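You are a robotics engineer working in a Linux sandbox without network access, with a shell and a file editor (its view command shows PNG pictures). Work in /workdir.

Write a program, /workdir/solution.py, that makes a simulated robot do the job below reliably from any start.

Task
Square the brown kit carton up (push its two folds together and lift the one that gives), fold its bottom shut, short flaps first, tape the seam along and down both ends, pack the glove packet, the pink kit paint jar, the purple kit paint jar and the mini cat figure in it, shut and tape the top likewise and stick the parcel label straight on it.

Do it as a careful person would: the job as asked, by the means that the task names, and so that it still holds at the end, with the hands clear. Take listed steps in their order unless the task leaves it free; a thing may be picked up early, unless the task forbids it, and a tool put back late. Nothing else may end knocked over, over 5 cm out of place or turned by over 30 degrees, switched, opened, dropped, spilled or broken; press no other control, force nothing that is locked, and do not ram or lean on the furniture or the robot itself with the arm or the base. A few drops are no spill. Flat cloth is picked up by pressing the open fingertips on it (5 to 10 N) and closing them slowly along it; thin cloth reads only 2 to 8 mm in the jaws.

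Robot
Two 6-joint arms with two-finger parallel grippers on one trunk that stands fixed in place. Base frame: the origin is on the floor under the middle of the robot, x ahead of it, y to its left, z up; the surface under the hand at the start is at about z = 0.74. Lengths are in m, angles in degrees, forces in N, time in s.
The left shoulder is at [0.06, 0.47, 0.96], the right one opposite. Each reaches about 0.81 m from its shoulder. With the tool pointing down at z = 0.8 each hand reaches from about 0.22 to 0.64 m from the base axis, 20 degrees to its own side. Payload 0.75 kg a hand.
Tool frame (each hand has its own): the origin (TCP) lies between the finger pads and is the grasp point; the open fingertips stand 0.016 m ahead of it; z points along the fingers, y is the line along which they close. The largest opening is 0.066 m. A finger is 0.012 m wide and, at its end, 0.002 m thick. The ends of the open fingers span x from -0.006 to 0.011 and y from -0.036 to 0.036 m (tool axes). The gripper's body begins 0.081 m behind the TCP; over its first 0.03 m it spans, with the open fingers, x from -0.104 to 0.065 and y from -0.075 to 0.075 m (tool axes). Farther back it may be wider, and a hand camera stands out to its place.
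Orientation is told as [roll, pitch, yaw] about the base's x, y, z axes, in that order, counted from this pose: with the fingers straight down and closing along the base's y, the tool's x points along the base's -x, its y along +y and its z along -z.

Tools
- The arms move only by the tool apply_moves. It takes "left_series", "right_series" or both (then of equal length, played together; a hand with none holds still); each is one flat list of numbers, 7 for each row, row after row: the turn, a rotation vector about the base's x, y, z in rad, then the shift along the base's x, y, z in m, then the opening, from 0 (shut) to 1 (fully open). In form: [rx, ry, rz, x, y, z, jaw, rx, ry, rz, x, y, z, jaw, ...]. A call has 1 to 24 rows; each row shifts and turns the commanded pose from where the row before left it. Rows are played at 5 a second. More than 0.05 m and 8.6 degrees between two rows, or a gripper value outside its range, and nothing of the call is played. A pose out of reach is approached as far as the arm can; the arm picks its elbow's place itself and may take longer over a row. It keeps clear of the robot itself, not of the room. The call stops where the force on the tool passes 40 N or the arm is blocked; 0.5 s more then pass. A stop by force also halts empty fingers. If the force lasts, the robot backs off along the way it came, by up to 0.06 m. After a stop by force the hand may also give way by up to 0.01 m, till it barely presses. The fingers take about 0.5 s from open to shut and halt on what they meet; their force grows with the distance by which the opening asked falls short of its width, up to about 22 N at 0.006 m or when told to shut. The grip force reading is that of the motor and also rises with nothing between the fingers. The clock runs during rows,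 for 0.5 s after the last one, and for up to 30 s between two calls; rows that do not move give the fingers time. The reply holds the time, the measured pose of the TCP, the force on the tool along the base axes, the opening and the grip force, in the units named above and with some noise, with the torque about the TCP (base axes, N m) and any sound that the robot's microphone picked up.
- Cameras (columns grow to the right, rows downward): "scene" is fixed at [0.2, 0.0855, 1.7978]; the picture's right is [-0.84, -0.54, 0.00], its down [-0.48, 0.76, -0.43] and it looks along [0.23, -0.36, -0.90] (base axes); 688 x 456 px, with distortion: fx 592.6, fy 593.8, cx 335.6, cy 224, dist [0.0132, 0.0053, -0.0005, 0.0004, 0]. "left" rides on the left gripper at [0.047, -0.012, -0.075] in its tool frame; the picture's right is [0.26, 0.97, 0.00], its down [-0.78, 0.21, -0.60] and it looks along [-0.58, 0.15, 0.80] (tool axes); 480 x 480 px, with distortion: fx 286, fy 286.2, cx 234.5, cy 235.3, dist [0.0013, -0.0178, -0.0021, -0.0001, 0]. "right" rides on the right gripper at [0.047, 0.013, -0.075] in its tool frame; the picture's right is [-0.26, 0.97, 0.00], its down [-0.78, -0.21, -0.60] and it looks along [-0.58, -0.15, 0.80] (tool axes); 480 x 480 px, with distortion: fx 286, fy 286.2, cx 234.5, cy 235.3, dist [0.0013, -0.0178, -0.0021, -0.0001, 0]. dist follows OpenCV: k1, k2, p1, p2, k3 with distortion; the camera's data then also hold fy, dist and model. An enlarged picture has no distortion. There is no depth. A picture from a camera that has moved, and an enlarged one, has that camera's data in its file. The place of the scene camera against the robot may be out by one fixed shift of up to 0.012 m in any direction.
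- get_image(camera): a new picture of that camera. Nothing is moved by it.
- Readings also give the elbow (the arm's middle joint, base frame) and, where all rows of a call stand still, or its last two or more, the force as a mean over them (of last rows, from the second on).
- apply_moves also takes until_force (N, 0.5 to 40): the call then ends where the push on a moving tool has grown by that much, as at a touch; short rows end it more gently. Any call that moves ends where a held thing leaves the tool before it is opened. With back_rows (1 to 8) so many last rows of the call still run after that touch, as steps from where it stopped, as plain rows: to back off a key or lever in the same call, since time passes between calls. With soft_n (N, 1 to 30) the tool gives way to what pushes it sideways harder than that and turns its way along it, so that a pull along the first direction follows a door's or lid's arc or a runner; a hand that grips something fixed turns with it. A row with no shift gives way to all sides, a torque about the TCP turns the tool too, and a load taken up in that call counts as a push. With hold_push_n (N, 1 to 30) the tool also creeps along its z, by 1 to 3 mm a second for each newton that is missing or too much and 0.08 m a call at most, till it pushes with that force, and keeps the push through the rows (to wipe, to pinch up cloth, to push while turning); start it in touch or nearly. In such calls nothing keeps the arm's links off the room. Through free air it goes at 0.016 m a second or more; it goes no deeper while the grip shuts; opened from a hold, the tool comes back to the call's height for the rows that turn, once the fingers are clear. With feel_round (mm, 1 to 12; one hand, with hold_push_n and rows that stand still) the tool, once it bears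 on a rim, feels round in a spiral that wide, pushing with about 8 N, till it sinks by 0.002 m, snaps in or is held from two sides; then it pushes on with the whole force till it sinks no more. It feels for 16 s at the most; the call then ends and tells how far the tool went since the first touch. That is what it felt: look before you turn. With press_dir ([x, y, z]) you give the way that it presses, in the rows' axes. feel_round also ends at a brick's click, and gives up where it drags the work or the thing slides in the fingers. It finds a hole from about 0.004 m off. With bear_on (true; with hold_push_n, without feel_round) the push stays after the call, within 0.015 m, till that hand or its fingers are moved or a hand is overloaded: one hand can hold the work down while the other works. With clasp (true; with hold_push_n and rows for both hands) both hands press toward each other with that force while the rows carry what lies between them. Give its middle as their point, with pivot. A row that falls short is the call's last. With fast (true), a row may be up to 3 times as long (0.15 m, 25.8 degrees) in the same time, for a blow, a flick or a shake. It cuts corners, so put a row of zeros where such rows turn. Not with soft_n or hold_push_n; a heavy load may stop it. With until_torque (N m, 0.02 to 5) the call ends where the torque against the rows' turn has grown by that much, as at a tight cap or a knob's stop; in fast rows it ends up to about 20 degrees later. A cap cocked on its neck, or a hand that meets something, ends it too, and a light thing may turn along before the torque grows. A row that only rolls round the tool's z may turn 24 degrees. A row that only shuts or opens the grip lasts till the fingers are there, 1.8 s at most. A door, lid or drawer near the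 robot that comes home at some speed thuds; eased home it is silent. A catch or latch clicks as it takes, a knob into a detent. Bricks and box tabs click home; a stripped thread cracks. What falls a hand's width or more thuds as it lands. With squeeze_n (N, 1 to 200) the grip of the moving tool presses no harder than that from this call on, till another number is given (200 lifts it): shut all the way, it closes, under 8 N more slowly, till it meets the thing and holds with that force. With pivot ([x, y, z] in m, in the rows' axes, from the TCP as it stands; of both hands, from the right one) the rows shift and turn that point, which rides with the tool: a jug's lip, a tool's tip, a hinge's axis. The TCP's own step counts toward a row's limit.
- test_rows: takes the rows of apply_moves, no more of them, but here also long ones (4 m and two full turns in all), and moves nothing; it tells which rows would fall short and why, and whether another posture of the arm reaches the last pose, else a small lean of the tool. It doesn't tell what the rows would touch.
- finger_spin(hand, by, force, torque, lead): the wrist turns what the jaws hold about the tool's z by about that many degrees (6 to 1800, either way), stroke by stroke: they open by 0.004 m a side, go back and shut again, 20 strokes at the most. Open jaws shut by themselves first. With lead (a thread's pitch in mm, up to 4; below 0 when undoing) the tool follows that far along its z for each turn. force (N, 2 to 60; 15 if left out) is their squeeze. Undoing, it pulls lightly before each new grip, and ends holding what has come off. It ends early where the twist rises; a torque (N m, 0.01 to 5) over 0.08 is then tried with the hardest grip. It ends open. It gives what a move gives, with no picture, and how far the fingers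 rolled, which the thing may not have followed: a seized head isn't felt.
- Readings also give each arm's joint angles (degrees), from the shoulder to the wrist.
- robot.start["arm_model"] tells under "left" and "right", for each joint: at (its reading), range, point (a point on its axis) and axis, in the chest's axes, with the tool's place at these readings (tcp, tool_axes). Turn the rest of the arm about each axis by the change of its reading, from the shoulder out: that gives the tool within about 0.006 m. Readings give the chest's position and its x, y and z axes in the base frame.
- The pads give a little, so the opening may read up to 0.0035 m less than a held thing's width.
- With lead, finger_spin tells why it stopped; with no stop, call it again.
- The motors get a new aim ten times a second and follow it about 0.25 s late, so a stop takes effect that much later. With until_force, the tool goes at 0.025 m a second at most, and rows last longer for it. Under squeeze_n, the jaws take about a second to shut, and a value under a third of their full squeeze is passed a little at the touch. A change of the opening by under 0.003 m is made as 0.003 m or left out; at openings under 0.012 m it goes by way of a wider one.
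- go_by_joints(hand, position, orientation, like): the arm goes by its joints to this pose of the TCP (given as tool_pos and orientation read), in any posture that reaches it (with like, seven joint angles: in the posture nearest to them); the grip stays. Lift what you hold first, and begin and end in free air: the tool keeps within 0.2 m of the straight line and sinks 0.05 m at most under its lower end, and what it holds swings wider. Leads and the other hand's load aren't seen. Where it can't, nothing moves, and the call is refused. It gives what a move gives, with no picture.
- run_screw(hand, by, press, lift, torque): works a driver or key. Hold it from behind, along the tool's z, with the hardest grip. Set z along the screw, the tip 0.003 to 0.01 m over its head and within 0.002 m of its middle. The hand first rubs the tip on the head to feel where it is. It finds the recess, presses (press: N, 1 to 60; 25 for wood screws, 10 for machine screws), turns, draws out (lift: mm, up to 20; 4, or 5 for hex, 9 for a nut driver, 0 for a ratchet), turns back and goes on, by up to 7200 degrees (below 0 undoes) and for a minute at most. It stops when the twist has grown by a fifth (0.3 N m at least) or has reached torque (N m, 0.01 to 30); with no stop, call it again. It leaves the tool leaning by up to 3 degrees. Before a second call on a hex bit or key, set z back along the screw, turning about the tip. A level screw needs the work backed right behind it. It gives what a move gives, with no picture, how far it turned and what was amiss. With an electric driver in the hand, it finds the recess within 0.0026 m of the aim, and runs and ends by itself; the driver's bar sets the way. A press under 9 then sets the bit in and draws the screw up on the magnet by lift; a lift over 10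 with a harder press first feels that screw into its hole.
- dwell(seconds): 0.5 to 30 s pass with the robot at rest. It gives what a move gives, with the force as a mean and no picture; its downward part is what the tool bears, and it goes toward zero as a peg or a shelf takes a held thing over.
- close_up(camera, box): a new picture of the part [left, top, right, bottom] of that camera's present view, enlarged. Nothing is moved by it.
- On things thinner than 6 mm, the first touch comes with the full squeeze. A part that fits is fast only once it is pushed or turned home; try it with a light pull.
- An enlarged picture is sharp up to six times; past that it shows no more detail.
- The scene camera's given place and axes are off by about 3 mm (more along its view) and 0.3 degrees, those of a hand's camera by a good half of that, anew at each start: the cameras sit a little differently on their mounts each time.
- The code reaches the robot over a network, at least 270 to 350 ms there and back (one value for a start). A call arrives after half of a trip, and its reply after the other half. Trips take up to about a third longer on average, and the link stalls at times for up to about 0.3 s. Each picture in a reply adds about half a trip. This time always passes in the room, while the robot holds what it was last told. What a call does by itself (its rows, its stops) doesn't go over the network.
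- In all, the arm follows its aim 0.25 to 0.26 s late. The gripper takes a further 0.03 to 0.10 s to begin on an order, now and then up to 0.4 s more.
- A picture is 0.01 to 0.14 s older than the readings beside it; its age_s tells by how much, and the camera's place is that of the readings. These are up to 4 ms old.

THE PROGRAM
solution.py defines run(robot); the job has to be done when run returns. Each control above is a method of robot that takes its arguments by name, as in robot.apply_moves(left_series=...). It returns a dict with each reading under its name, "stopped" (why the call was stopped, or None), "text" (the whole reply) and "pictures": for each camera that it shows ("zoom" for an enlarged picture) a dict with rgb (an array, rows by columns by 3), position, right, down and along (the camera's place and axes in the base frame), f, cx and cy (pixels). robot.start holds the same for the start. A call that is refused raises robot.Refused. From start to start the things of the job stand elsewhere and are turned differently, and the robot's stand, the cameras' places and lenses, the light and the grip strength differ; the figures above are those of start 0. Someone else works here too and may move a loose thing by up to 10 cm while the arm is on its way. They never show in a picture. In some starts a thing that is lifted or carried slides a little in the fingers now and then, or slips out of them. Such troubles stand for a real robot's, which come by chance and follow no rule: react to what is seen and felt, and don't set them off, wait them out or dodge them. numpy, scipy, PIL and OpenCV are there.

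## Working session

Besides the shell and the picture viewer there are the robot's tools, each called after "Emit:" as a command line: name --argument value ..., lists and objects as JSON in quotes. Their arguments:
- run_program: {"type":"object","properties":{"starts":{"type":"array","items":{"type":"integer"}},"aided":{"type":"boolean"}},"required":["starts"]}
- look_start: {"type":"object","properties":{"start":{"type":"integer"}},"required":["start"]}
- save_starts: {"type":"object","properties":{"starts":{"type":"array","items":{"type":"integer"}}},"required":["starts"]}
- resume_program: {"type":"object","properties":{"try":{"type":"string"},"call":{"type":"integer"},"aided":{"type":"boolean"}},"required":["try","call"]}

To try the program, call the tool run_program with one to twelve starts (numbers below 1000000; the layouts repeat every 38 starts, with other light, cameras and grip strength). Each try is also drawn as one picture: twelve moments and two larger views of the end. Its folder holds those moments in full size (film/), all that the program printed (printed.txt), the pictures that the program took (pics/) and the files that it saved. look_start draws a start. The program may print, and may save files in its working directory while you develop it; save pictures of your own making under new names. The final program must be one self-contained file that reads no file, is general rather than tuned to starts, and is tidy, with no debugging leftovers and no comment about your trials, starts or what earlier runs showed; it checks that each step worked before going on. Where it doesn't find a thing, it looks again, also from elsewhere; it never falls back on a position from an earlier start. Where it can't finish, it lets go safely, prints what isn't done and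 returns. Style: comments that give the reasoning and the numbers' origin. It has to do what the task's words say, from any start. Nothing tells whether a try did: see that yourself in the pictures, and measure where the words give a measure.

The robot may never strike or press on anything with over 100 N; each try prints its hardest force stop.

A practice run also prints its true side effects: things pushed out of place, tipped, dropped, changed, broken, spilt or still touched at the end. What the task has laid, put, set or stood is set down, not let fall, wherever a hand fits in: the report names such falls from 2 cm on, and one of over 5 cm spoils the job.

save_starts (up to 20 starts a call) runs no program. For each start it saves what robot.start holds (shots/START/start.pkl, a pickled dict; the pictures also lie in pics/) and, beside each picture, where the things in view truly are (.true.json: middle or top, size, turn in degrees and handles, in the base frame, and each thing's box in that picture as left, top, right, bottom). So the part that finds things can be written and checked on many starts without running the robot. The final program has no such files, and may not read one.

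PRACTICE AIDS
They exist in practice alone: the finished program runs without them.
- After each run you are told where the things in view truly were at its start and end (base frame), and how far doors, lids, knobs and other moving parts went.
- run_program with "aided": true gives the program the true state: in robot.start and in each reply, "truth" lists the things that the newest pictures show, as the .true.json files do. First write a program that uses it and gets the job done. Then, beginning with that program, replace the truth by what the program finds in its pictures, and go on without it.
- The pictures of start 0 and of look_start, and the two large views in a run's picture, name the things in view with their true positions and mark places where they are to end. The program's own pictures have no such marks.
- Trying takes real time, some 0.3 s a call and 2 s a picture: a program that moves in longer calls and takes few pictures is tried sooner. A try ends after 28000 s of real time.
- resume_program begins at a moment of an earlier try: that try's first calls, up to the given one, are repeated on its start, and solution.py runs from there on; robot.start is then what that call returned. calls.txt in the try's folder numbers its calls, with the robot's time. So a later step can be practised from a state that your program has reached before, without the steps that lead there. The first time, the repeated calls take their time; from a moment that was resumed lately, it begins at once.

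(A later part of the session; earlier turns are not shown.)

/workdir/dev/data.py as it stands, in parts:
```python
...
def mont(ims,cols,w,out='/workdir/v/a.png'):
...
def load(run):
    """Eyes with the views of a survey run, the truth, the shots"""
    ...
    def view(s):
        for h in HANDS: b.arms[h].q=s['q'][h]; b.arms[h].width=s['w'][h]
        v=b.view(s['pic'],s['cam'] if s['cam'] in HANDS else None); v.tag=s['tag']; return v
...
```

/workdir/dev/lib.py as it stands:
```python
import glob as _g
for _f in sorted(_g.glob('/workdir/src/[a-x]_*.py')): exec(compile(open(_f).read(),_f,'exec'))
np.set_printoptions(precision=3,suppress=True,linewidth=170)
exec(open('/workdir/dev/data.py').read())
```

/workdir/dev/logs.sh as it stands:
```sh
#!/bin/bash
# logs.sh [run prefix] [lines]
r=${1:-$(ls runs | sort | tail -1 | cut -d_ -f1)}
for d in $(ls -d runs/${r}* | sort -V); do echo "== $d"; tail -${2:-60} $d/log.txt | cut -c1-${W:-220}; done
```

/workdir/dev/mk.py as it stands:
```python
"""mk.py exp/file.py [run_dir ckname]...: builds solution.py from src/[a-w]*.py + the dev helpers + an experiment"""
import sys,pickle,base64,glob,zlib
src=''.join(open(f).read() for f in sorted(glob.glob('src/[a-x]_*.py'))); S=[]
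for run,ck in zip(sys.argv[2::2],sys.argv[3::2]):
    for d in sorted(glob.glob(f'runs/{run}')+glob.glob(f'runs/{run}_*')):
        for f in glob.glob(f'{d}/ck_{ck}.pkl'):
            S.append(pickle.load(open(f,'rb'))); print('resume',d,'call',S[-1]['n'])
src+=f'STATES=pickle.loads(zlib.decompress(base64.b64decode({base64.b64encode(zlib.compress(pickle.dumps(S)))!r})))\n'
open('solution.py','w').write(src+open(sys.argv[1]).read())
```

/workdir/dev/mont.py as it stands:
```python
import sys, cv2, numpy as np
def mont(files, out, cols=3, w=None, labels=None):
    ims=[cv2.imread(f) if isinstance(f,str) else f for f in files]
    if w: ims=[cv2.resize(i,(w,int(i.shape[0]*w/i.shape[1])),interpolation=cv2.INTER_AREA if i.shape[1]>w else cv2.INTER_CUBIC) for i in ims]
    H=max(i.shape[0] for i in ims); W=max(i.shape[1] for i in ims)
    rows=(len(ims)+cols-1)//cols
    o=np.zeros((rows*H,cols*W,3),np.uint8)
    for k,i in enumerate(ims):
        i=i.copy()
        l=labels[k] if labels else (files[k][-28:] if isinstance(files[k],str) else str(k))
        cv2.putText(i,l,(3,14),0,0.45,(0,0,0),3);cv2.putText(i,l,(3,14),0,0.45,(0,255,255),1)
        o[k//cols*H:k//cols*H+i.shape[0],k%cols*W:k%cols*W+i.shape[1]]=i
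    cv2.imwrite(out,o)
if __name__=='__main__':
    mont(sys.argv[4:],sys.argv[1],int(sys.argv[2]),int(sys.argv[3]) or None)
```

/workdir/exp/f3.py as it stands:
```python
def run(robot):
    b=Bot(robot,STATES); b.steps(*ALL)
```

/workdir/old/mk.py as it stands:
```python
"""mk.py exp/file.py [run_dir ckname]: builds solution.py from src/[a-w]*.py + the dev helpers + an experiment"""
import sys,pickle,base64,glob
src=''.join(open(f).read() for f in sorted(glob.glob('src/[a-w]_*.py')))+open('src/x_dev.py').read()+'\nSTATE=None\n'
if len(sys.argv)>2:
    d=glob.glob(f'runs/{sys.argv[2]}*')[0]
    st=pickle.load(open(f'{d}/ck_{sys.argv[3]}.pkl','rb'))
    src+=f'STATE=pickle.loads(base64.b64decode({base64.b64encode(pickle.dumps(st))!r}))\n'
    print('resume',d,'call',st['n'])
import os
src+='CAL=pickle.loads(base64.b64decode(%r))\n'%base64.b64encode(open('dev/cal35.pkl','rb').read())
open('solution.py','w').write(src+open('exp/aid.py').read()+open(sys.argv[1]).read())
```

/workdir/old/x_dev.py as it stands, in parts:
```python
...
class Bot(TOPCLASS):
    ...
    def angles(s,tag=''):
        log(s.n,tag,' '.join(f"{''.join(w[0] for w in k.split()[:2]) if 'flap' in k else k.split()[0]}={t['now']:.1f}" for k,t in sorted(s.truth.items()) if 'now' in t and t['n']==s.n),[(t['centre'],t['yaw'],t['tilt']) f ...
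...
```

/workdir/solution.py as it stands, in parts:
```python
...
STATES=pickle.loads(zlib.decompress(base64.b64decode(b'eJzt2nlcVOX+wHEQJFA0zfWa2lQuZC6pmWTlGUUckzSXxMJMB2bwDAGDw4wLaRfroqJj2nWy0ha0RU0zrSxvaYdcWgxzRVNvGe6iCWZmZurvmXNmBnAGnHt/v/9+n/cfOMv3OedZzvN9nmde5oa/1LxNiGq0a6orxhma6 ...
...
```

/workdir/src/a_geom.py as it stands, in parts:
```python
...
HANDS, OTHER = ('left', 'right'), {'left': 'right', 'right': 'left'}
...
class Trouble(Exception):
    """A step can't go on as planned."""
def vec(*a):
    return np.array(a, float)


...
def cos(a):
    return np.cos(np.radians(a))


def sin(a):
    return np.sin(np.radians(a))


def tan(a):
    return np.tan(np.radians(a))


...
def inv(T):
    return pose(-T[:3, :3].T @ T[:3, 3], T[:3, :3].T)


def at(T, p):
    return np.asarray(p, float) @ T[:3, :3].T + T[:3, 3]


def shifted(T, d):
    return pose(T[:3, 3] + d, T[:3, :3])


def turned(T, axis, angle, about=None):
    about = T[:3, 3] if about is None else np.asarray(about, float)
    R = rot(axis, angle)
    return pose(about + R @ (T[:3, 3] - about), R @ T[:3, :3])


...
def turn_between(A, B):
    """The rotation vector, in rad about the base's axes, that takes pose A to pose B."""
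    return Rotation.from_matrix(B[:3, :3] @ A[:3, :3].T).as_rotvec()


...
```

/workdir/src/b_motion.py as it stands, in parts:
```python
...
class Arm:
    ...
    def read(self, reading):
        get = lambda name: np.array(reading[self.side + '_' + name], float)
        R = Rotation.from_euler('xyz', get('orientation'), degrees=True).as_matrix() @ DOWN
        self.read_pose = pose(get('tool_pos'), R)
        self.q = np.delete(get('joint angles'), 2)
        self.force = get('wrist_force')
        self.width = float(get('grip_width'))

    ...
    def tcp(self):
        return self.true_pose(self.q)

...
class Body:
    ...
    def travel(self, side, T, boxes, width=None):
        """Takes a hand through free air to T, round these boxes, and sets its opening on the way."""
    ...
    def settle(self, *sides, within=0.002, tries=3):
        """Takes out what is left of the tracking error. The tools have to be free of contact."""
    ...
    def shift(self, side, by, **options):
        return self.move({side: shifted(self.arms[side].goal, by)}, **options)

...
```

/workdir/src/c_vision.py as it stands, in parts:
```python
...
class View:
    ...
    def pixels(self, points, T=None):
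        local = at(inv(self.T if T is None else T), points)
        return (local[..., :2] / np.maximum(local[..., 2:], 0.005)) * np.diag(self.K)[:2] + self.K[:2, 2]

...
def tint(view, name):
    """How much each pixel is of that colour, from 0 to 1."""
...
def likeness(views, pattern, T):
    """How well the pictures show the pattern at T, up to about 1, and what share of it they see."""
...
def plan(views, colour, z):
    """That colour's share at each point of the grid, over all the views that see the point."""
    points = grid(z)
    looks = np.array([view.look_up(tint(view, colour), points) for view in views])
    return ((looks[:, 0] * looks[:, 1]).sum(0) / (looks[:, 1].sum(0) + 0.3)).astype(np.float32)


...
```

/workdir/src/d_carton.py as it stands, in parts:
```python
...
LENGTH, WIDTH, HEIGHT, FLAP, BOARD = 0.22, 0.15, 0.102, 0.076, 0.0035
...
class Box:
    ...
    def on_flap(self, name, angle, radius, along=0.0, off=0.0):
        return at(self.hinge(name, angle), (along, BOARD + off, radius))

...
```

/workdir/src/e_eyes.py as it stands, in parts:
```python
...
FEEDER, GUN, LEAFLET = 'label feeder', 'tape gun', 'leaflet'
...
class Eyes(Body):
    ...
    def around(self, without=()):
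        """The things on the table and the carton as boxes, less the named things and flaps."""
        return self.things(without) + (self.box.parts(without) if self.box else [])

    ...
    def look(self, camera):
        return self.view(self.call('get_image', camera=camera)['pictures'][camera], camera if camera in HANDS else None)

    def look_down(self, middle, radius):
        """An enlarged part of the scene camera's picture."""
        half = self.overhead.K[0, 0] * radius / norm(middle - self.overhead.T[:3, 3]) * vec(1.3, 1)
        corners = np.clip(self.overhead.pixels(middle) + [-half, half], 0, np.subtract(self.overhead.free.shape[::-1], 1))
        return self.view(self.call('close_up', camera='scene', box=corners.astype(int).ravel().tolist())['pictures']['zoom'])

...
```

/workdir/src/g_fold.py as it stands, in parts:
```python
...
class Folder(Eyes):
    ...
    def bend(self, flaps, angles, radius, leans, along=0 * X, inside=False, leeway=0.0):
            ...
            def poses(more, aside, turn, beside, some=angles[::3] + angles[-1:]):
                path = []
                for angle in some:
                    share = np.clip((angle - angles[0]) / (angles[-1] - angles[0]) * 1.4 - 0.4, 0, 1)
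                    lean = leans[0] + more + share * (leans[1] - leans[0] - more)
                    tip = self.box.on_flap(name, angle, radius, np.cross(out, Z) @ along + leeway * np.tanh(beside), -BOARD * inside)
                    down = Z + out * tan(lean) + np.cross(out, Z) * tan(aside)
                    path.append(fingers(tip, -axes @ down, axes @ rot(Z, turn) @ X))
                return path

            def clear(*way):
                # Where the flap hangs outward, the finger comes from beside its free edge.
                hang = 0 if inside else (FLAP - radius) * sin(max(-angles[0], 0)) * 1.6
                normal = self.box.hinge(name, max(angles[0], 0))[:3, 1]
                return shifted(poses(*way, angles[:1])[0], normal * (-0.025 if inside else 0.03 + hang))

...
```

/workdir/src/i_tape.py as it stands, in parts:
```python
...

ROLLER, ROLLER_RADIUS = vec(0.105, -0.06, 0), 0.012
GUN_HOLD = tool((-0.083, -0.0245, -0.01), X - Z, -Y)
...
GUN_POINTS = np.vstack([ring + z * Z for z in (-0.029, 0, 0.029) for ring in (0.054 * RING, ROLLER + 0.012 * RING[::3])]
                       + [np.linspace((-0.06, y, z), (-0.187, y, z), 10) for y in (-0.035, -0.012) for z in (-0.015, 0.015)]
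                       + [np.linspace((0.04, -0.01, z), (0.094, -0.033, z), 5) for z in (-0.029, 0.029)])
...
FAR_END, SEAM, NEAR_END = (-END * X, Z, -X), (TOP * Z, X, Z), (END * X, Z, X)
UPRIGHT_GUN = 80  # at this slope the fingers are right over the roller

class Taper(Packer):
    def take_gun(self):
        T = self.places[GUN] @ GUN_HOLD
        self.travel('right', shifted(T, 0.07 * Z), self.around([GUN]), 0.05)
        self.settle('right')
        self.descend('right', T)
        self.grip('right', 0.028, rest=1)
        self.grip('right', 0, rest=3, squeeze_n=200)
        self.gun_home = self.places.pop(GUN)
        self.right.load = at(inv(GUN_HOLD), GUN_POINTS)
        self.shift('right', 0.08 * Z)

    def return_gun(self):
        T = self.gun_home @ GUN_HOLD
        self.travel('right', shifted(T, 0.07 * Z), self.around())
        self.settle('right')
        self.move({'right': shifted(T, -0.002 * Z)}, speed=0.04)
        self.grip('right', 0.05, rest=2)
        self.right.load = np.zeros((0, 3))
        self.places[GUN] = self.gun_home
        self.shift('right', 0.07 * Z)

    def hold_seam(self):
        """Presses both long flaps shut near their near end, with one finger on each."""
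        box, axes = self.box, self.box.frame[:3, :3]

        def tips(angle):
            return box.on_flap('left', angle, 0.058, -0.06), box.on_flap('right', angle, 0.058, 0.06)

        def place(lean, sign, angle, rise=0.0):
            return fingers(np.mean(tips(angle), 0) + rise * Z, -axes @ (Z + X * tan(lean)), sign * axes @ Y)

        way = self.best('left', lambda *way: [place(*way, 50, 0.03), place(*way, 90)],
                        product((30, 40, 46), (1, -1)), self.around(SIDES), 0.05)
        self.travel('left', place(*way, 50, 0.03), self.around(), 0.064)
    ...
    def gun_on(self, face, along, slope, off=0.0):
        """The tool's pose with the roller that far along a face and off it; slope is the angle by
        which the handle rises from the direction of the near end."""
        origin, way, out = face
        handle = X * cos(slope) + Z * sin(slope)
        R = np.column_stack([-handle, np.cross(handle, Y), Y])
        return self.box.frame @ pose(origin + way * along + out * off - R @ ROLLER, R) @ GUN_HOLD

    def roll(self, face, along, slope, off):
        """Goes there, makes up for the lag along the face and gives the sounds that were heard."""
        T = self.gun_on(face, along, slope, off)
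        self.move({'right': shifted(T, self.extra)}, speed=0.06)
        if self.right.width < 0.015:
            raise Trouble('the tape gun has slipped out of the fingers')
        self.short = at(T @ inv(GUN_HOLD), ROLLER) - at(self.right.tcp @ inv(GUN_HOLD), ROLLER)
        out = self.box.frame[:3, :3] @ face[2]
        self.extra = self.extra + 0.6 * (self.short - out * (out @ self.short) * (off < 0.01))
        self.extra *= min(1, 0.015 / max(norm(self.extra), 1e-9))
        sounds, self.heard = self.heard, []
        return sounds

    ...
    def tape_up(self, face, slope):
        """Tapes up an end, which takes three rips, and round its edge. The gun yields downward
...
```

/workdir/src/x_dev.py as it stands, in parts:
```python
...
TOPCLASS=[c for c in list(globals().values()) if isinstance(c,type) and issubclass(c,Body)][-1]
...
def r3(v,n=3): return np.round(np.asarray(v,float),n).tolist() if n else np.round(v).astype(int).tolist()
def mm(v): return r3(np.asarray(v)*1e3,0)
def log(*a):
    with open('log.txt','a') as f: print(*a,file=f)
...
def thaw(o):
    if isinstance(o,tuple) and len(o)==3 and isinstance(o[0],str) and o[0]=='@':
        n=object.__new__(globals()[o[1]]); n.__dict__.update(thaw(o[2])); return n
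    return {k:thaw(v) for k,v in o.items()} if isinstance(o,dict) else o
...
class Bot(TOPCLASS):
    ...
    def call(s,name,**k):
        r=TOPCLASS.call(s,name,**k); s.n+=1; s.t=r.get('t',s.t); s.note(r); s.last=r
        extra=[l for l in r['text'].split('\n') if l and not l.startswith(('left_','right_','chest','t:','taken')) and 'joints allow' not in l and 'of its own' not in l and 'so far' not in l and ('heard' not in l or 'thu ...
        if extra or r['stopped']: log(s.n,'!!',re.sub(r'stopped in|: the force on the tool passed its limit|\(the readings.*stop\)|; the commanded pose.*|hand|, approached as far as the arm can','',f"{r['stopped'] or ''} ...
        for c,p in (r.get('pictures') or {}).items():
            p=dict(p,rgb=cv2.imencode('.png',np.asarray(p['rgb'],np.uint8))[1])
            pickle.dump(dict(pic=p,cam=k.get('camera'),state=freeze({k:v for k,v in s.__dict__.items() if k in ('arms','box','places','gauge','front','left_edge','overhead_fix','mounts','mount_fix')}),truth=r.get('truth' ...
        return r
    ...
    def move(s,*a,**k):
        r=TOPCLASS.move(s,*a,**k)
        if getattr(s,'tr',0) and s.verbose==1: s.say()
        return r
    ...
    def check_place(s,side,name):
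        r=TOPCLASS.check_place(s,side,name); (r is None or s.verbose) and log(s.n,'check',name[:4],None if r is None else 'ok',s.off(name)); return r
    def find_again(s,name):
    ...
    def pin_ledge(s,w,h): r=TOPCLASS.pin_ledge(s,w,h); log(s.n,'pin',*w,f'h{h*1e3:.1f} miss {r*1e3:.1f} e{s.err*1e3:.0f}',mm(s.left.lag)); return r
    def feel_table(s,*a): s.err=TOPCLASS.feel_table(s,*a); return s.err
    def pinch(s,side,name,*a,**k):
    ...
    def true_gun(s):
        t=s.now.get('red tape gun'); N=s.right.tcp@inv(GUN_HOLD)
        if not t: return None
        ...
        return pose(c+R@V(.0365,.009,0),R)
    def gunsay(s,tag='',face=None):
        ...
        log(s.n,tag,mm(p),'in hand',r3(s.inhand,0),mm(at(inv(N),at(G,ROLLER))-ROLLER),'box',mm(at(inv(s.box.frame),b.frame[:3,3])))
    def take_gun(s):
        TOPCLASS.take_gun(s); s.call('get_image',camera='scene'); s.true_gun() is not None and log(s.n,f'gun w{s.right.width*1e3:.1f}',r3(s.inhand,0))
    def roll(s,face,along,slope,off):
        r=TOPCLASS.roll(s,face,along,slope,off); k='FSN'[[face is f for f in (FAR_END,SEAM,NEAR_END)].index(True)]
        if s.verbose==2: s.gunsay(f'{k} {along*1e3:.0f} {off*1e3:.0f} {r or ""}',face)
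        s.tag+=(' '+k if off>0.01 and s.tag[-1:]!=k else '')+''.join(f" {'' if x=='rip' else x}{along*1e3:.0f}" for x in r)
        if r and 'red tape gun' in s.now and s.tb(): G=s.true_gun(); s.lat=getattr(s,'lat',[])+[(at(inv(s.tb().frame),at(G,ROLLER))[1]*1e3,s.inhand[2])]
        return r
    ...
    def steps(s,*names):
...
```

```bash
cd /workdir; dev/logs.sh
```

```text
== runs/100_start7
resumed 624 ['survey', 'clear_table', 'square_up', 'shut_bottom', 'seal_bottom', 'swivel', 'flip', 'fill', 'shut_top']
624 best fold_long>bend left [0.0, -40.0, 325.0, -0.3] 5
624 best fold_long>bend right [0.0, -40.0, 270.0, 0.0] 8
630  L[0, 2, -1][38, -112, 24]w0.0 R[-2, 0, -1][28, 141, 24]w0.0 [386, -153, 844] h129.1 sk-2.0 n92 f90 l-35 r-61
631  L[0, 3, -4][36, -104, 33]w0.0 R[-3, -1, 0][28, 133, 37]w0.0 [386, -153, 844] h129.8 sk-2.0 n92 f90 l-27 r-49
632  L[3, 6, -3][36, -97, 46]w0.0 R[-2, 0, 1][28, 123, 47]w0.0 [387, -153, 844] h129.4 sk-2.0 n92 f90 l-16 r-39
633  L[4, 5, -2][35, -83, 54]w0.0 R[-2, 0, -2][27, 112, 49]w0.0 [387, -153, 844] h129.4 sk-2.0 n92 f90 l-2 r-29
634  L[4, 6, -2][35, -71, 57]w0.0 R[-3, -1, -3][28, 100, 54]w0.0 [387, -153, 844] h129.5 sk-2.0 n92 f90 l11 r-19
635  L[3, 4, 1][34, -54, 60]w0.0 R[-4, -1, -2][28, 87, 57]w0.0 [386, -153, 844] h129.3 sk-2.0 n92 f90 l23 r-8
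636  L[4, 4, 2][34, -45, 56]w0.0 R[-3, -1, -2][28, 73, 54]w0.0 [386, -153, 844] h129.4 sk-2.0 n92 f90 l33 r6
637  L[7, 7, 2][34, -36, 49]w0.0 R[-2, -1, -2][27, 60, 49]w0.0 [386, -153, 844] h129.4 sk-2.0 n92 f90 l42 r21
638  L[9, 7, 6][33, -24, 44]w0.0 R[-1, 0, 0][27, 49, 43]w0.0 [386, -153, 844] h129.4 sk-2.0 n92 f90 l52 r35
639  L[10, 7, 8][33, -15, 33]w0.0 R[0, 1, 3][28, 40, 34]w0.0 [386, -153, 844] h129.4 sk-2.0 n92 f90 l63 r50
640  L[9, 6, 9][33, -8, 21]w0.0 R[2, 3, 6][28, 34, 21]w0.0 [386, -153, 844] h129.4 sk-2.0 n92 f90 l74 r67
641  L[4, 2, 10][33, -5, 8]w0.0 R[2, 3, 5][28, 30, 5]w0.0 [383, -155, 844] h130.3 sk-2.0 n92 f90 l85 r87
647  [383, -155, 844] h130.3 sk-2.0 n92 f90 l49 r46 d[8, 6],-0
```

```bash
cd /workdir; python3 - <<'E'
s=open('src/g_fold.py').read()
s=s.replace("""                    tip = self.box.on_flap(name, angle, radius, np.cross(out, Z) @ along + leeway * np.tanh(beside), -BOARD * inside)
""","""                    # A flap that hangs outward meets the finger's flank, 25 degrees off its axis, with its edge.
                    off = -BOARD if inside else (FLAP - radius) * tan(max(25 - lean - angle, 0))
                    tip = self.box.on_flap(name, angle, radius, np.cross(out, Z) @ along + leeway * np.tanh(beside), off)
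""").replace("""                # Where the flap hangs outward, the finger comes from beside its free edge.
                hang = 0 if inside else (FLAP - radius) * sin(max(-angles[0], 0)) * 1.6
""","").replace("(-0.025 if inside else 0.03 + hang)","(-0.025 if inside else 0.03)")
open('src/g_fold.py','w').write(s)
E
cat > exp/f9.py <<'E'
class B2(Bot):
    def grip(s,side,width,**k):
        r=Bot.grip(s,side,width,**k)
        if 'squeeze_n' in k: s.look(side)
        return r
    def descend(s,side,*a):
        s.look(side); return Bot.descend(s,side,*a)
def run(robot):
    b=B2(robot,STATES)
    b.steps('fold_long','find_box','take_gun'); b.look('right'); b.steps('hold_seam')
    b.travel('right', b.gun_on(FAR_END, -0.052, 135, 0.025), b.around()); b.settle('right'); b.look('right'); b.look_down(b.box.frame[:3,3],0.25); b.gunsay('',FAR_END)
E
python3 dev/mk.py exp/f9.py 098_start7 shut_top
```

```text
resume runs/098_start7 call 624
```

Emit:
resume_program --try "098_start7" --call 624 --aided true

```text
start 7: the program ran to its end; ended at 1246 s after 49 calls; force stops 0; side effects: kit carton back top is still touched; kit carton front top is still touched; pk gun is still touched; picture: runs/101_start7/film.png
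truly, at the start (base frame, m): brown kit carton middle [0.417, -0.251, 0.742], turned -78.0 degrees; glove packet middle [0.494, -0.038, 0.753], turned 94.0 degrees; brown kit carton inside top [0.374, -0.26, 0.818], turned -78.0 degrees; kit paint jar middle [0.52, 0.164, 0.765], turned -27.0 degrees; kit paint jar middle [0.619, -0.094, 0.765], turned -123.0 degrees; mini cat figure middle [0.375, 0.024, 0.778], turned 122.0 degrees; parcel label middle [0.617, 0.068, 0.815], turned -84.0 degrees; brown kit carton left wall middle [0.41, -0.217, 0.748], turned to 2.0 degrees (shut 90.0, open 0.0); brown kit carton left bottom flap middle [0.327, -0.234, 0.748], turned to 0.0 degrees (shut 90.0, open 0.0); brown kit carton front bottom flap middle [0.33, -0.269, 0.742], turned to 0.0 degrees (shut 90.0, open 0.0); brown kit carton back wall middle [0.448, -0.398, 0.751], turned to 178.0 degrees (shut 90.0, open 0.0); brown kit carton back bottom flap middle [0.361, -0.416, 0.751], turned to 0.0 degrees (shut 90.0, open 0.0); brown kit carton left top flap middle [0.493, -0.199, 0.748], turned to 0.0 degrees (shut 90.0, open 0.0); brown kit carton front top flap middle [0.504, -0.233, 0.742], turned to 0.0 degrees (shut 90.0, open 0.0); brown kit carton back top flap middle [0.535, -0.38, 0.751], turned to 0.0 degrees (shut 90.0, open 0.0); red tape gun middle [0.487, -0.636, 0.769], turned -10.0 degrees
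truly, at the end (base frame, m): brown kit carton middle [0.31, -0.215, 0.792], turned 131.0 degrees; glove packet middle [0.411, -0.191, 0.76], turned -143.0 degrees; parcel label middle [0.617, 0.068, 0.815], turned -84.0 degrees; brown kit carton back top flap middle [0.393, -0.135, 0.843], turned to 90.4 degrees (shut 90.0, open 0.0); red tape gun middle [0.554, -0.374, 0.852], turned 125.0 degrees; brown kit carton front top flap middle [0.338, -0.19, 0.843], turned to 90.3 degrees (shut 90.0, open 0.0); brown kit carton right wall middle [0.292, -0.078, 0.792], turned to 88.0 degrees (shut 90.0, open 0.0); brown kit carton back wall middle [0.422, -0.11, 0.792], turned to 92.0 degrees (shut 90.0, open 0.0); brown kit carton left top flap middle [0.413, -0.218, 0.839], turned to 90.5 degrees (shut 90.0, open 0.0); brown kit carton left wall middle [0.44, -0.246, 0.792], turned to 88.0 degrees (shut 90.0, open 0.0); leaflet middle [0.827, -0.249, 0.873], turned -105.0 degrees; label feeder middle [0.643, 0.071, 0.777], turned -84.0 degrees
truly, parts that move: brown kit carton left wall turns from 90 (shut) to 0 (open) degrees: 2 at the start, 2 to 88 on the way, 88 at the end; brown kit carton left bottom flap turns from 90 (shut) to 0 (open) degrees: 0 at the start, 0 to 89.7 on the way, 89.7 at the end; brown kit carton front bottom flap turns from 90 (shut) to 0 (open) degrees: 0 at the start, 0 to 90 on the way, 90 at the end; brown kit carton back wall turns from 90 (shut) to 0 (open) degrees: 178 at the start, 92 to 178 on the way, 92 at the end; brown kit carton back bottom flap turns from 90 (shut) to 0 (open) degrees: 0 at the start, 0 to 90 on the way, 90 at the end; brown kit carton left top flap turns from 90 (shut) to 0 (open) degrees: 0 at the start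, 0 to 90.5 on the way, 90.5 at the end; brown kit carton front top flap turns from 90 (shut) to 0 (open) degrees: 0 at the start, -61.1 to 90.3 on the way, 90.3 at the end; brown kit carton back top flap turns from 90 (shut) to 0 (open) degrees: 0 at the start, -42.8 to 90.4 on the way, 90.4 at the end
```

```bash
cd /workdir; d=$(ls -d runs/* | tail -1); cat $d/log.txt; python3 dev/mont.py v/a.png 4 400 $d/pics/*right.png
```

```text
resumed 624 ['survey', 'clear_table', 'square_up', 'shut_bottom', 'seal_bottom', 'swivel', 'flip', 'fill', 'shut_top']
624 best fold_long>bend left [0.0, -40.0, 325.0, -0.3] 5
647  [377, -159, 844] h131.6 sk-2.0 n92 f90 l48 r45 d[2, 1],1
656 gun w21.8 [-1, 4, 0]
673  [-55, -11, 21] in hand [-1, 4, 0] [3, 1, -12] box [0, 0, -2]
```

View /workdir/v/a.png

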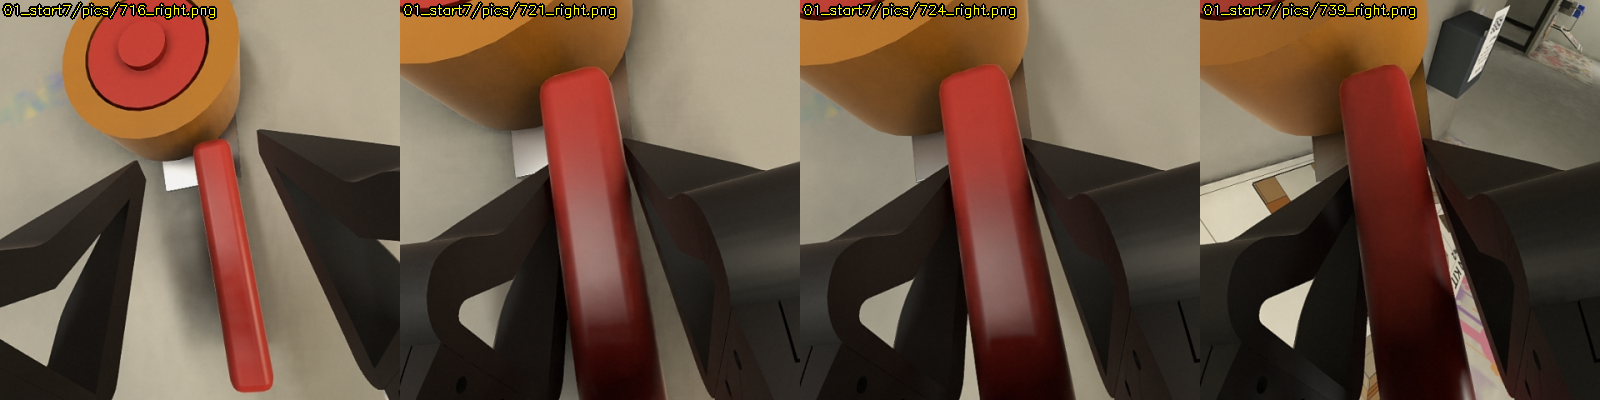

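```bash
cd /workdir; cat >> dev/data.py <<'E'
def reload_shot(f):
    """A Bot as it was at a shot, the shot's view, and the truth"""
    s=pickle.load(open(f,'rb')); b=object.__new__(Bot); b.__dict__.update(thaw(s['state'])); b.left,b.right=b.arms['left'],b.arms['right']
    pic=dict(s['pic'],rgb=cv2.imdecode(s['pic']['rgb'],1)); b.now={}
    for t in s['truth'] or []: b.now[t['name']+('2' if t['name'] in b.now else '')]=t
    b.tag=s['tag']; return b,b.view(pic,s['cam'] if s['cam'] in HANDS else None)
def dots(v,P_,c=(0,255,0),im=None,r=1):
    im=np.clip(v.rgb,0,255).astype(np.uint8).copy() if im is None else im
    for p in v.pixels(P_).reshape(-1,2): cv2.circle(im,tuple(int(x) for x in np.clip(np.round(p),-9,9999)),r,c,-1)
    return im
E
cat > /tmp/t3.py <<'E'
exec(open('/workdir/dev/lib.py').read())
b,v=reload_shot(sorted(glob.glob('/workdir/runs/101_start7/shot_*.pkl'))[-1]); print(v.rgb.shape)
G=b.true_gun(); N=b.right.tcp@inv(GUN_HOLD)
line=np.vstack([0.051*np.array([[cos(a),sin(a),0] for a in range(-60,60,10)]),np.linspace((0.04,0.03,0),(0.114,-0.052,0),10)])
im=dots(v,at(G,np.vstack([line+0.024*Z,line-0.024*Z]))); im=dots(v,at(N,np.vstack([line+0.024*Z,line-0.024*Z])),(0,0,255),im)
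c=v.pixels(G[:3,3]).astype(int); sl=np.s_[max(c[1]-90,0):c[1]+170,c[0]-110:c[0]+110]
mont([im[sl],(tint(v,'orange')*255*(0.5+0.5*v.free))[sl]],2,520)
E
python3 /tmp/t3.py
```

```text
(452, 688, 3)
```

View /workdir/v/a.png

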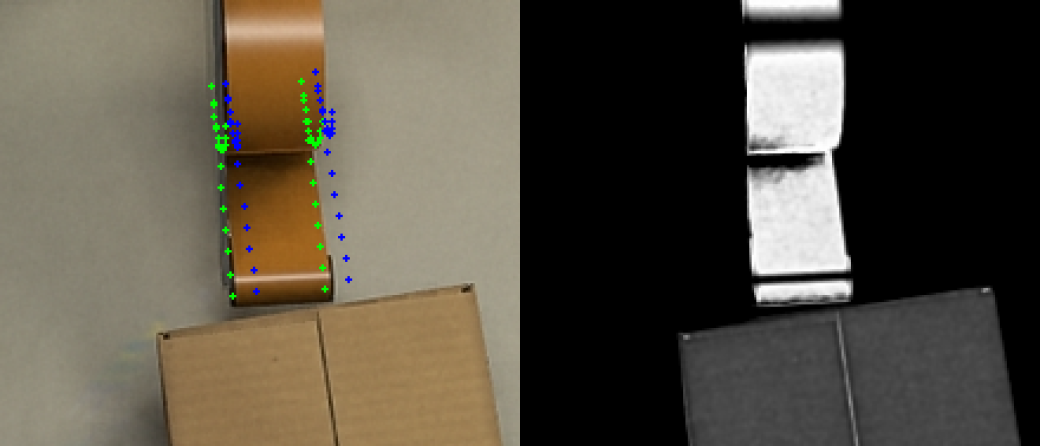

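```bash
cd /workdir; python3 - <<'E'
s=open('src/i_tape.py').read()
s=s.replace("""UPRIGHT_GUN = 80""","""# The loose tape between the roll and the roller, 48 mm wide, and the table on either side of it.
LOOSE_TAPE = [('orange', weight, np.vstack([np.linspace((0.07, -0.003, z), (0.11, -0.048, z), 15) for z in np.r_[zs, -zs]]))
              for weight, zs in ((1, np.arange(0.001, 0.024, 0.002)), (-1, np.arange(0.025, 0.04, 0.002)))]
UPRIGHT_GUN = 80""")
a=s.index("    def take_gun"); b=s.index("    def return_gun")
s=s[:a]+'''    def take_gun(self):
        for _ in range(4):
            self.travel('right', shifted(self.places[GUN] @ GUN_HOLD, 0.07 * Z), self.around([GUN]), 0.05)
            self.settle('right')
            if self.check_place('right', GUN) is None:
                continue
            T = self.places[GUN] @ GUN_HOLD
            self.move({'right': shifted(T, 0.05 * Z)})
            self.settle('right')
            if self.descend('right', T):
                self.grip('right', 0.028, rest=1)
                self.grip('right', 0, rest=3, squeeze_n=200)
                if self.shift('right', 0.08 * Z) and abs(self.right.width - HANDLE) < 0.004:
                    self.gun_home, self.hold = self.places.pop(GUN), GUN_HOLD
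                    self.right.load = at(inv(GUN_HOLD), GUN_POINTS)
                    return
                self.move({'right': T}, speed=0.05)
            self.grip('right', 0.05, rest=2)
            self.move({'right': shifted(T, 0.08 * Z)})
        raise Trouble('the tape gun cannot be picked up')

    def sight_gun(self):
        """The gun droops in the jaws by up to 6 degrees as it is lifted, which would take its roller
        16 mm off the seam. Held at the far end, it shows that to the scene camera."""
        view = self.look_down(at(self.right.tcp @ inv(self.hold), ROLLER), 0.12)
        holds = [turned(GUN_HOLD, Y, droop) for droop in np.arange(-20, 10, 0.25)]
        scores = [likeness([view], LOOSE_TAPE, self.right.tcp @ inv(hold))[0] for hold in holds]
        if max(scores) > 0.35:
            self.hold = holds[np.argmax(scores)]
            self.right.load = at(inv(self.hold), GUN_POINTS)
        return max(scores)

'''+s[b:]
s=s.replace("ROLLER, ROLLER_RADIUS = vec(0.105, -0.06, 0), 0.012","ROLLER, ROLLER_RADIUS, HANDLE = vec(0.105, -0.06, 0), 0.012, 0.022")
s=s.replace("R @ ROLLER, R) @ GUN_HOLD","R @ ROLLER, R) @ self.hold").replace("at(T @ inv(GUN_HOLD), ROLLER) - at(self.right.tcp @ inv(GUN_HOLD), ROLLER)","at(T @ inv(self.hold), ROLLER) - at(self.right.tcp @ inv(self.hold), ROLLER)")
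s=s.replace("T = self.gun_home @ GUN_HOLD","T = self.gun_home @ self.hold")
s=s.replace("""        self.settle('right')
        self.tape_up(FAR_END, first)""","""        self.settle('right')
        self.sight_gun()
        self.tape_up(FAR_END, first)""")
open('src/i_tape.py','w').write(s)
s=open('src/x_dev.py').read()
s=s.replace("""    def roll(s,face""","""    def sight_gun(s):
        r=TOPCLASS.sight_gun(s); G=s.true_gun(); log(s.n,f'sight {r:.2f} droop {-np.degrees(turn_between(GUN_HOLD,s.hold))[1]:.1f}','' if G is None else f'true {s.inhand[1]:.1f}'); return r
    def roll(s,face""")
s=s.replace("""TOPCLASS.take_gun(s); s.call('get_image',camera='scene'); s.true_gun() is not None and log(s.n,f'gun w{s.right.width*1e3:.1f}',r3(s.inhand,0))""","TOPCLASS.take_gun(s)")
s=s.replace("    def take_gun(s):\n        TOPCLASS.take_gun(s)\n","")
s=s.replace("(r is None or s.verbose) and log(s.n,'check'","(r is None or s.verbose or name==GUN) and log(s.n,'check'")
open('src/x_dev.py','w').write(s)
s=open('dev/plan.py').read()
s=s.replace("    def feel_table","    def sight_gun(s): return 1\n    def feel_table")
open('dev/plan.py','w').write(s)
E
cat > /tmp/t3.py <<'E'
exec(open('/workdir/dev/lib.py').read())
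b,v=reload_shot(sorted(glob.glob('/workdir/runs/101_start7/shot_*.pkl'))[-1]); b.hold=GUN_HOLD; b.look_down=lambda *a:v
print(TOPCLASS.sight_gun(b),np.degrees(turn_between(GUN_HOLD,b.hold)))
E
python3 /tmp/t3.py; python3 dev/mk.py exp/f3.py 098_start7 shut_top
```

```text
0.7859726 [ 0. -3.  0.]
resume runs/098_start7 call 624
```

Emit:
resume_program --try "098_start7" --call 624 --aided true

```text
start 7: the program ran to its end; ended at 1416 s after 140 calls; force stops 0; side effects: none; picture: runs/102_start7/film.png
truly, at the start (base frame, m): brown kit carton middle [0.417, -0.251, 0.742], turned -78.0 degrees; glove packet middle [0.494, -0.038, 0.753], turned 94.0 degrees; brown kit carton inside top [0.374, -0.26, 0.818], turned -78.0 degrees; kit paint jar middle [0.52, 0.164, 0.765], turned -27.0 degrees; kit paint jar middle [0.619, -0.094, 0.765], turned -123.0 degrees; mini cat figure middle [0.375, 0.024, 0.778], turned 122.0 degrees; parcel label middle [0.617, 0.068, 0.815], turned -84.0 degrees; brown kit carton left wall middle [0.41, -0.217, 0.748], turned to 2.0 degrees (shut 90.0, open 0.0); brown kit carton left bottom flap middle [0.327, -0.234, 0.748], turned to 0.0 degrees (shut 90.0, open 0.0); brown kit carton front bottom flap middle [0.33, -0.269, 0.742], turned to 0.0 degrees (shut 90.0, open 0.0); brown kit carton back wall middle [0.448, -0.398, 0.751], turned to 178.0 degrees (shut 90.0, open 0.0); brown kit carton back bottom flap middle [0.361, -0.416, 0.751], turned to 0.0 degrees (shut 90.0, open 0.0); brown kit carton left top flap middle [0.493, -0.199, 0.748], turned to 0.0 degrees (shut 90.0, open 0.0); brown kit carton front top flap middle [0.504, -0.233, 0.742], turned to 0.0 degrees (shut 90.0, open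 0.0); brown kit carton back top flap middle [0.535, -0.38, 0.751], turned to 0.0 degrees (shut 90.0, open 0.0); red tape gun middle [0.487, -0.636, 0.769], turned -10.0 degrees
truly, at the end (base frame, m): brown kit carton middle [0.309, -0.216, 0.792], turned 130.0 degrees; parcel label middle [0.398, -0.141, 0.846], turned -140.0 degrees; brown kit carton front top flap middle [0.338, -0.192, 0.843], turned to 90.3 degrees (shut 90.0, open 0.0); brown kit carton left top flap middle [0.413, -0.222, 0.839], turned to 90.7 degrees (shut 90.0, open 0.0); brown kit carton left wall middle [0.438, -0.25, 0.792], turned to 88.0 degrees (shut 90.0, open 0.0); brown kit carton back top flap middle [0.394, -0.138, 0.843], turned to 90.4 degrees (shut 90.0, open 0.0); brown kit carton right top flap middle [0.32, -0.108, 0.838], turned to 92.1 degrees (shut 90.0, open 0.0); brown kit carton right wall middle [0.294, -0.079, 0.792], turned to 88.0 degrees (shut 90.0, open 0.0); brown kit carton back wall middle [0.424, -0.113, 0.792], turned to 92.0 degrees (shut 90.0, open 0.0); red tape gun middle [0.493, -0.642, 0.769], turned -11.0 degrees
truly, parts that move: brown kit carton left wall turns from 90 (shut) to 0 (open) degrees: 2 at the start, 2 to 88 on the way, 88 at the end; brown kit carton left bottom flap turns from 90 (shut) to 0 (open) degrees: 0 at the start, 0 to 89.7 on the way, 89.7 at the end; brown kit carton front bottom flap turns from 90 (shut) to 0 (open) degrees: 0 at the start, 0 to 90 on the way, 90 at the end; brown kit carton back wall turns from 90 (shut) to 0 (open) degrees: 178 at the start, 92 to 178 on the way, 92 at the end; brown kit carton back bottom flap turns from 90 (shut) to 0 (open) degrees: 0 at the start, 0 to 90 on the way, 90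 at the end; brown kit carton left top flap turns from 90 (shut) to 0 (open) degrees: 0 at the start, 0 to 90.8 on the way, 90.7 at the end; brown kit carton front top flap turns from 90 (shut) to 0 (open) degrees: 0 at the start, -61.1 to 90.4 on the way, 90.3 at the end; brown kit carton back top flap turns from 90 (shut) to 0 (open) degrees: 0 at the start, -42.8 to 90.4 on the way, 90.4 at the end
```

```bash
cd /workdir; dev/logs.sh
```

```text
== runs/102_start7
resumed 624 ['survey', 'clear_table', 'square_up', 'shut_bottom', 'seal_bottom', 'swivel', 'flip', 'fill', 'shut_top']
624 best seal>fold_long>bend left [0.0, -40.0, 325.0, -0.3] 5
647 seal [376, -160, 844] h130.2 sk-2.0 n92 f90 l50 r44 d[1, 1],-0
651 check tape ok [2, 2, 1]
670 sight 0.81 droop 5.8 true 7.0
730 tape  F -52 snap-38 -38 -31 -10 10 S -91 -66 -33 -16 0 0 27 44 62 80 97 S N -5 -26 -40 N snap125 | lat,rot [-6, -4] [6, 2]
743 seal [377, -161, 844] h130.2 sk-2.0 n92 f91 l90 r90 d[1, -1],-0
```

View /workdir/runs/102_start7/film.png

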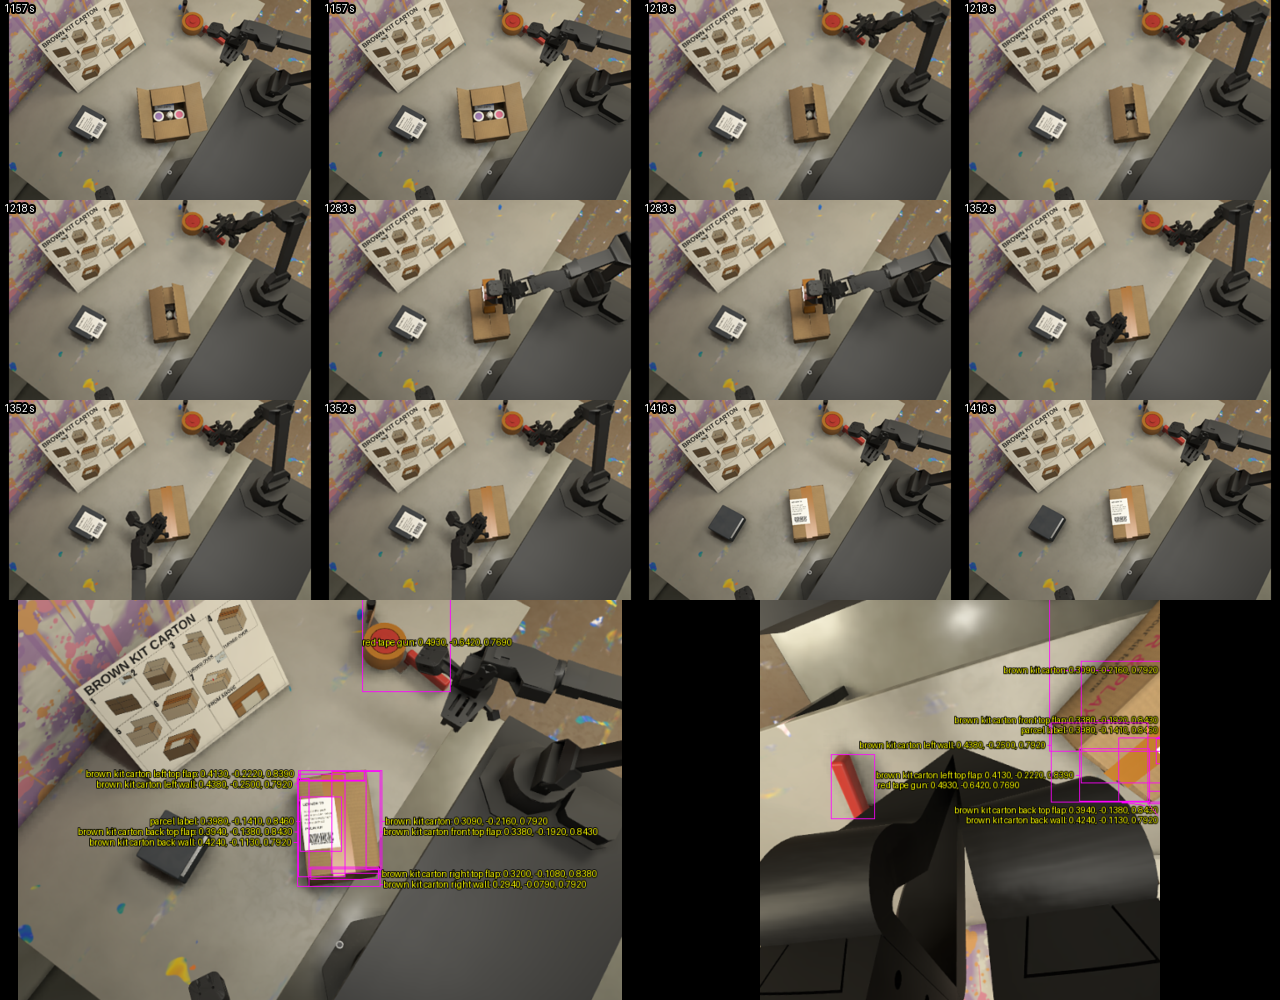

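```bash
cd /workdir
python3 dev/mk.py exp/f3.py
```

```text
(no output)
```

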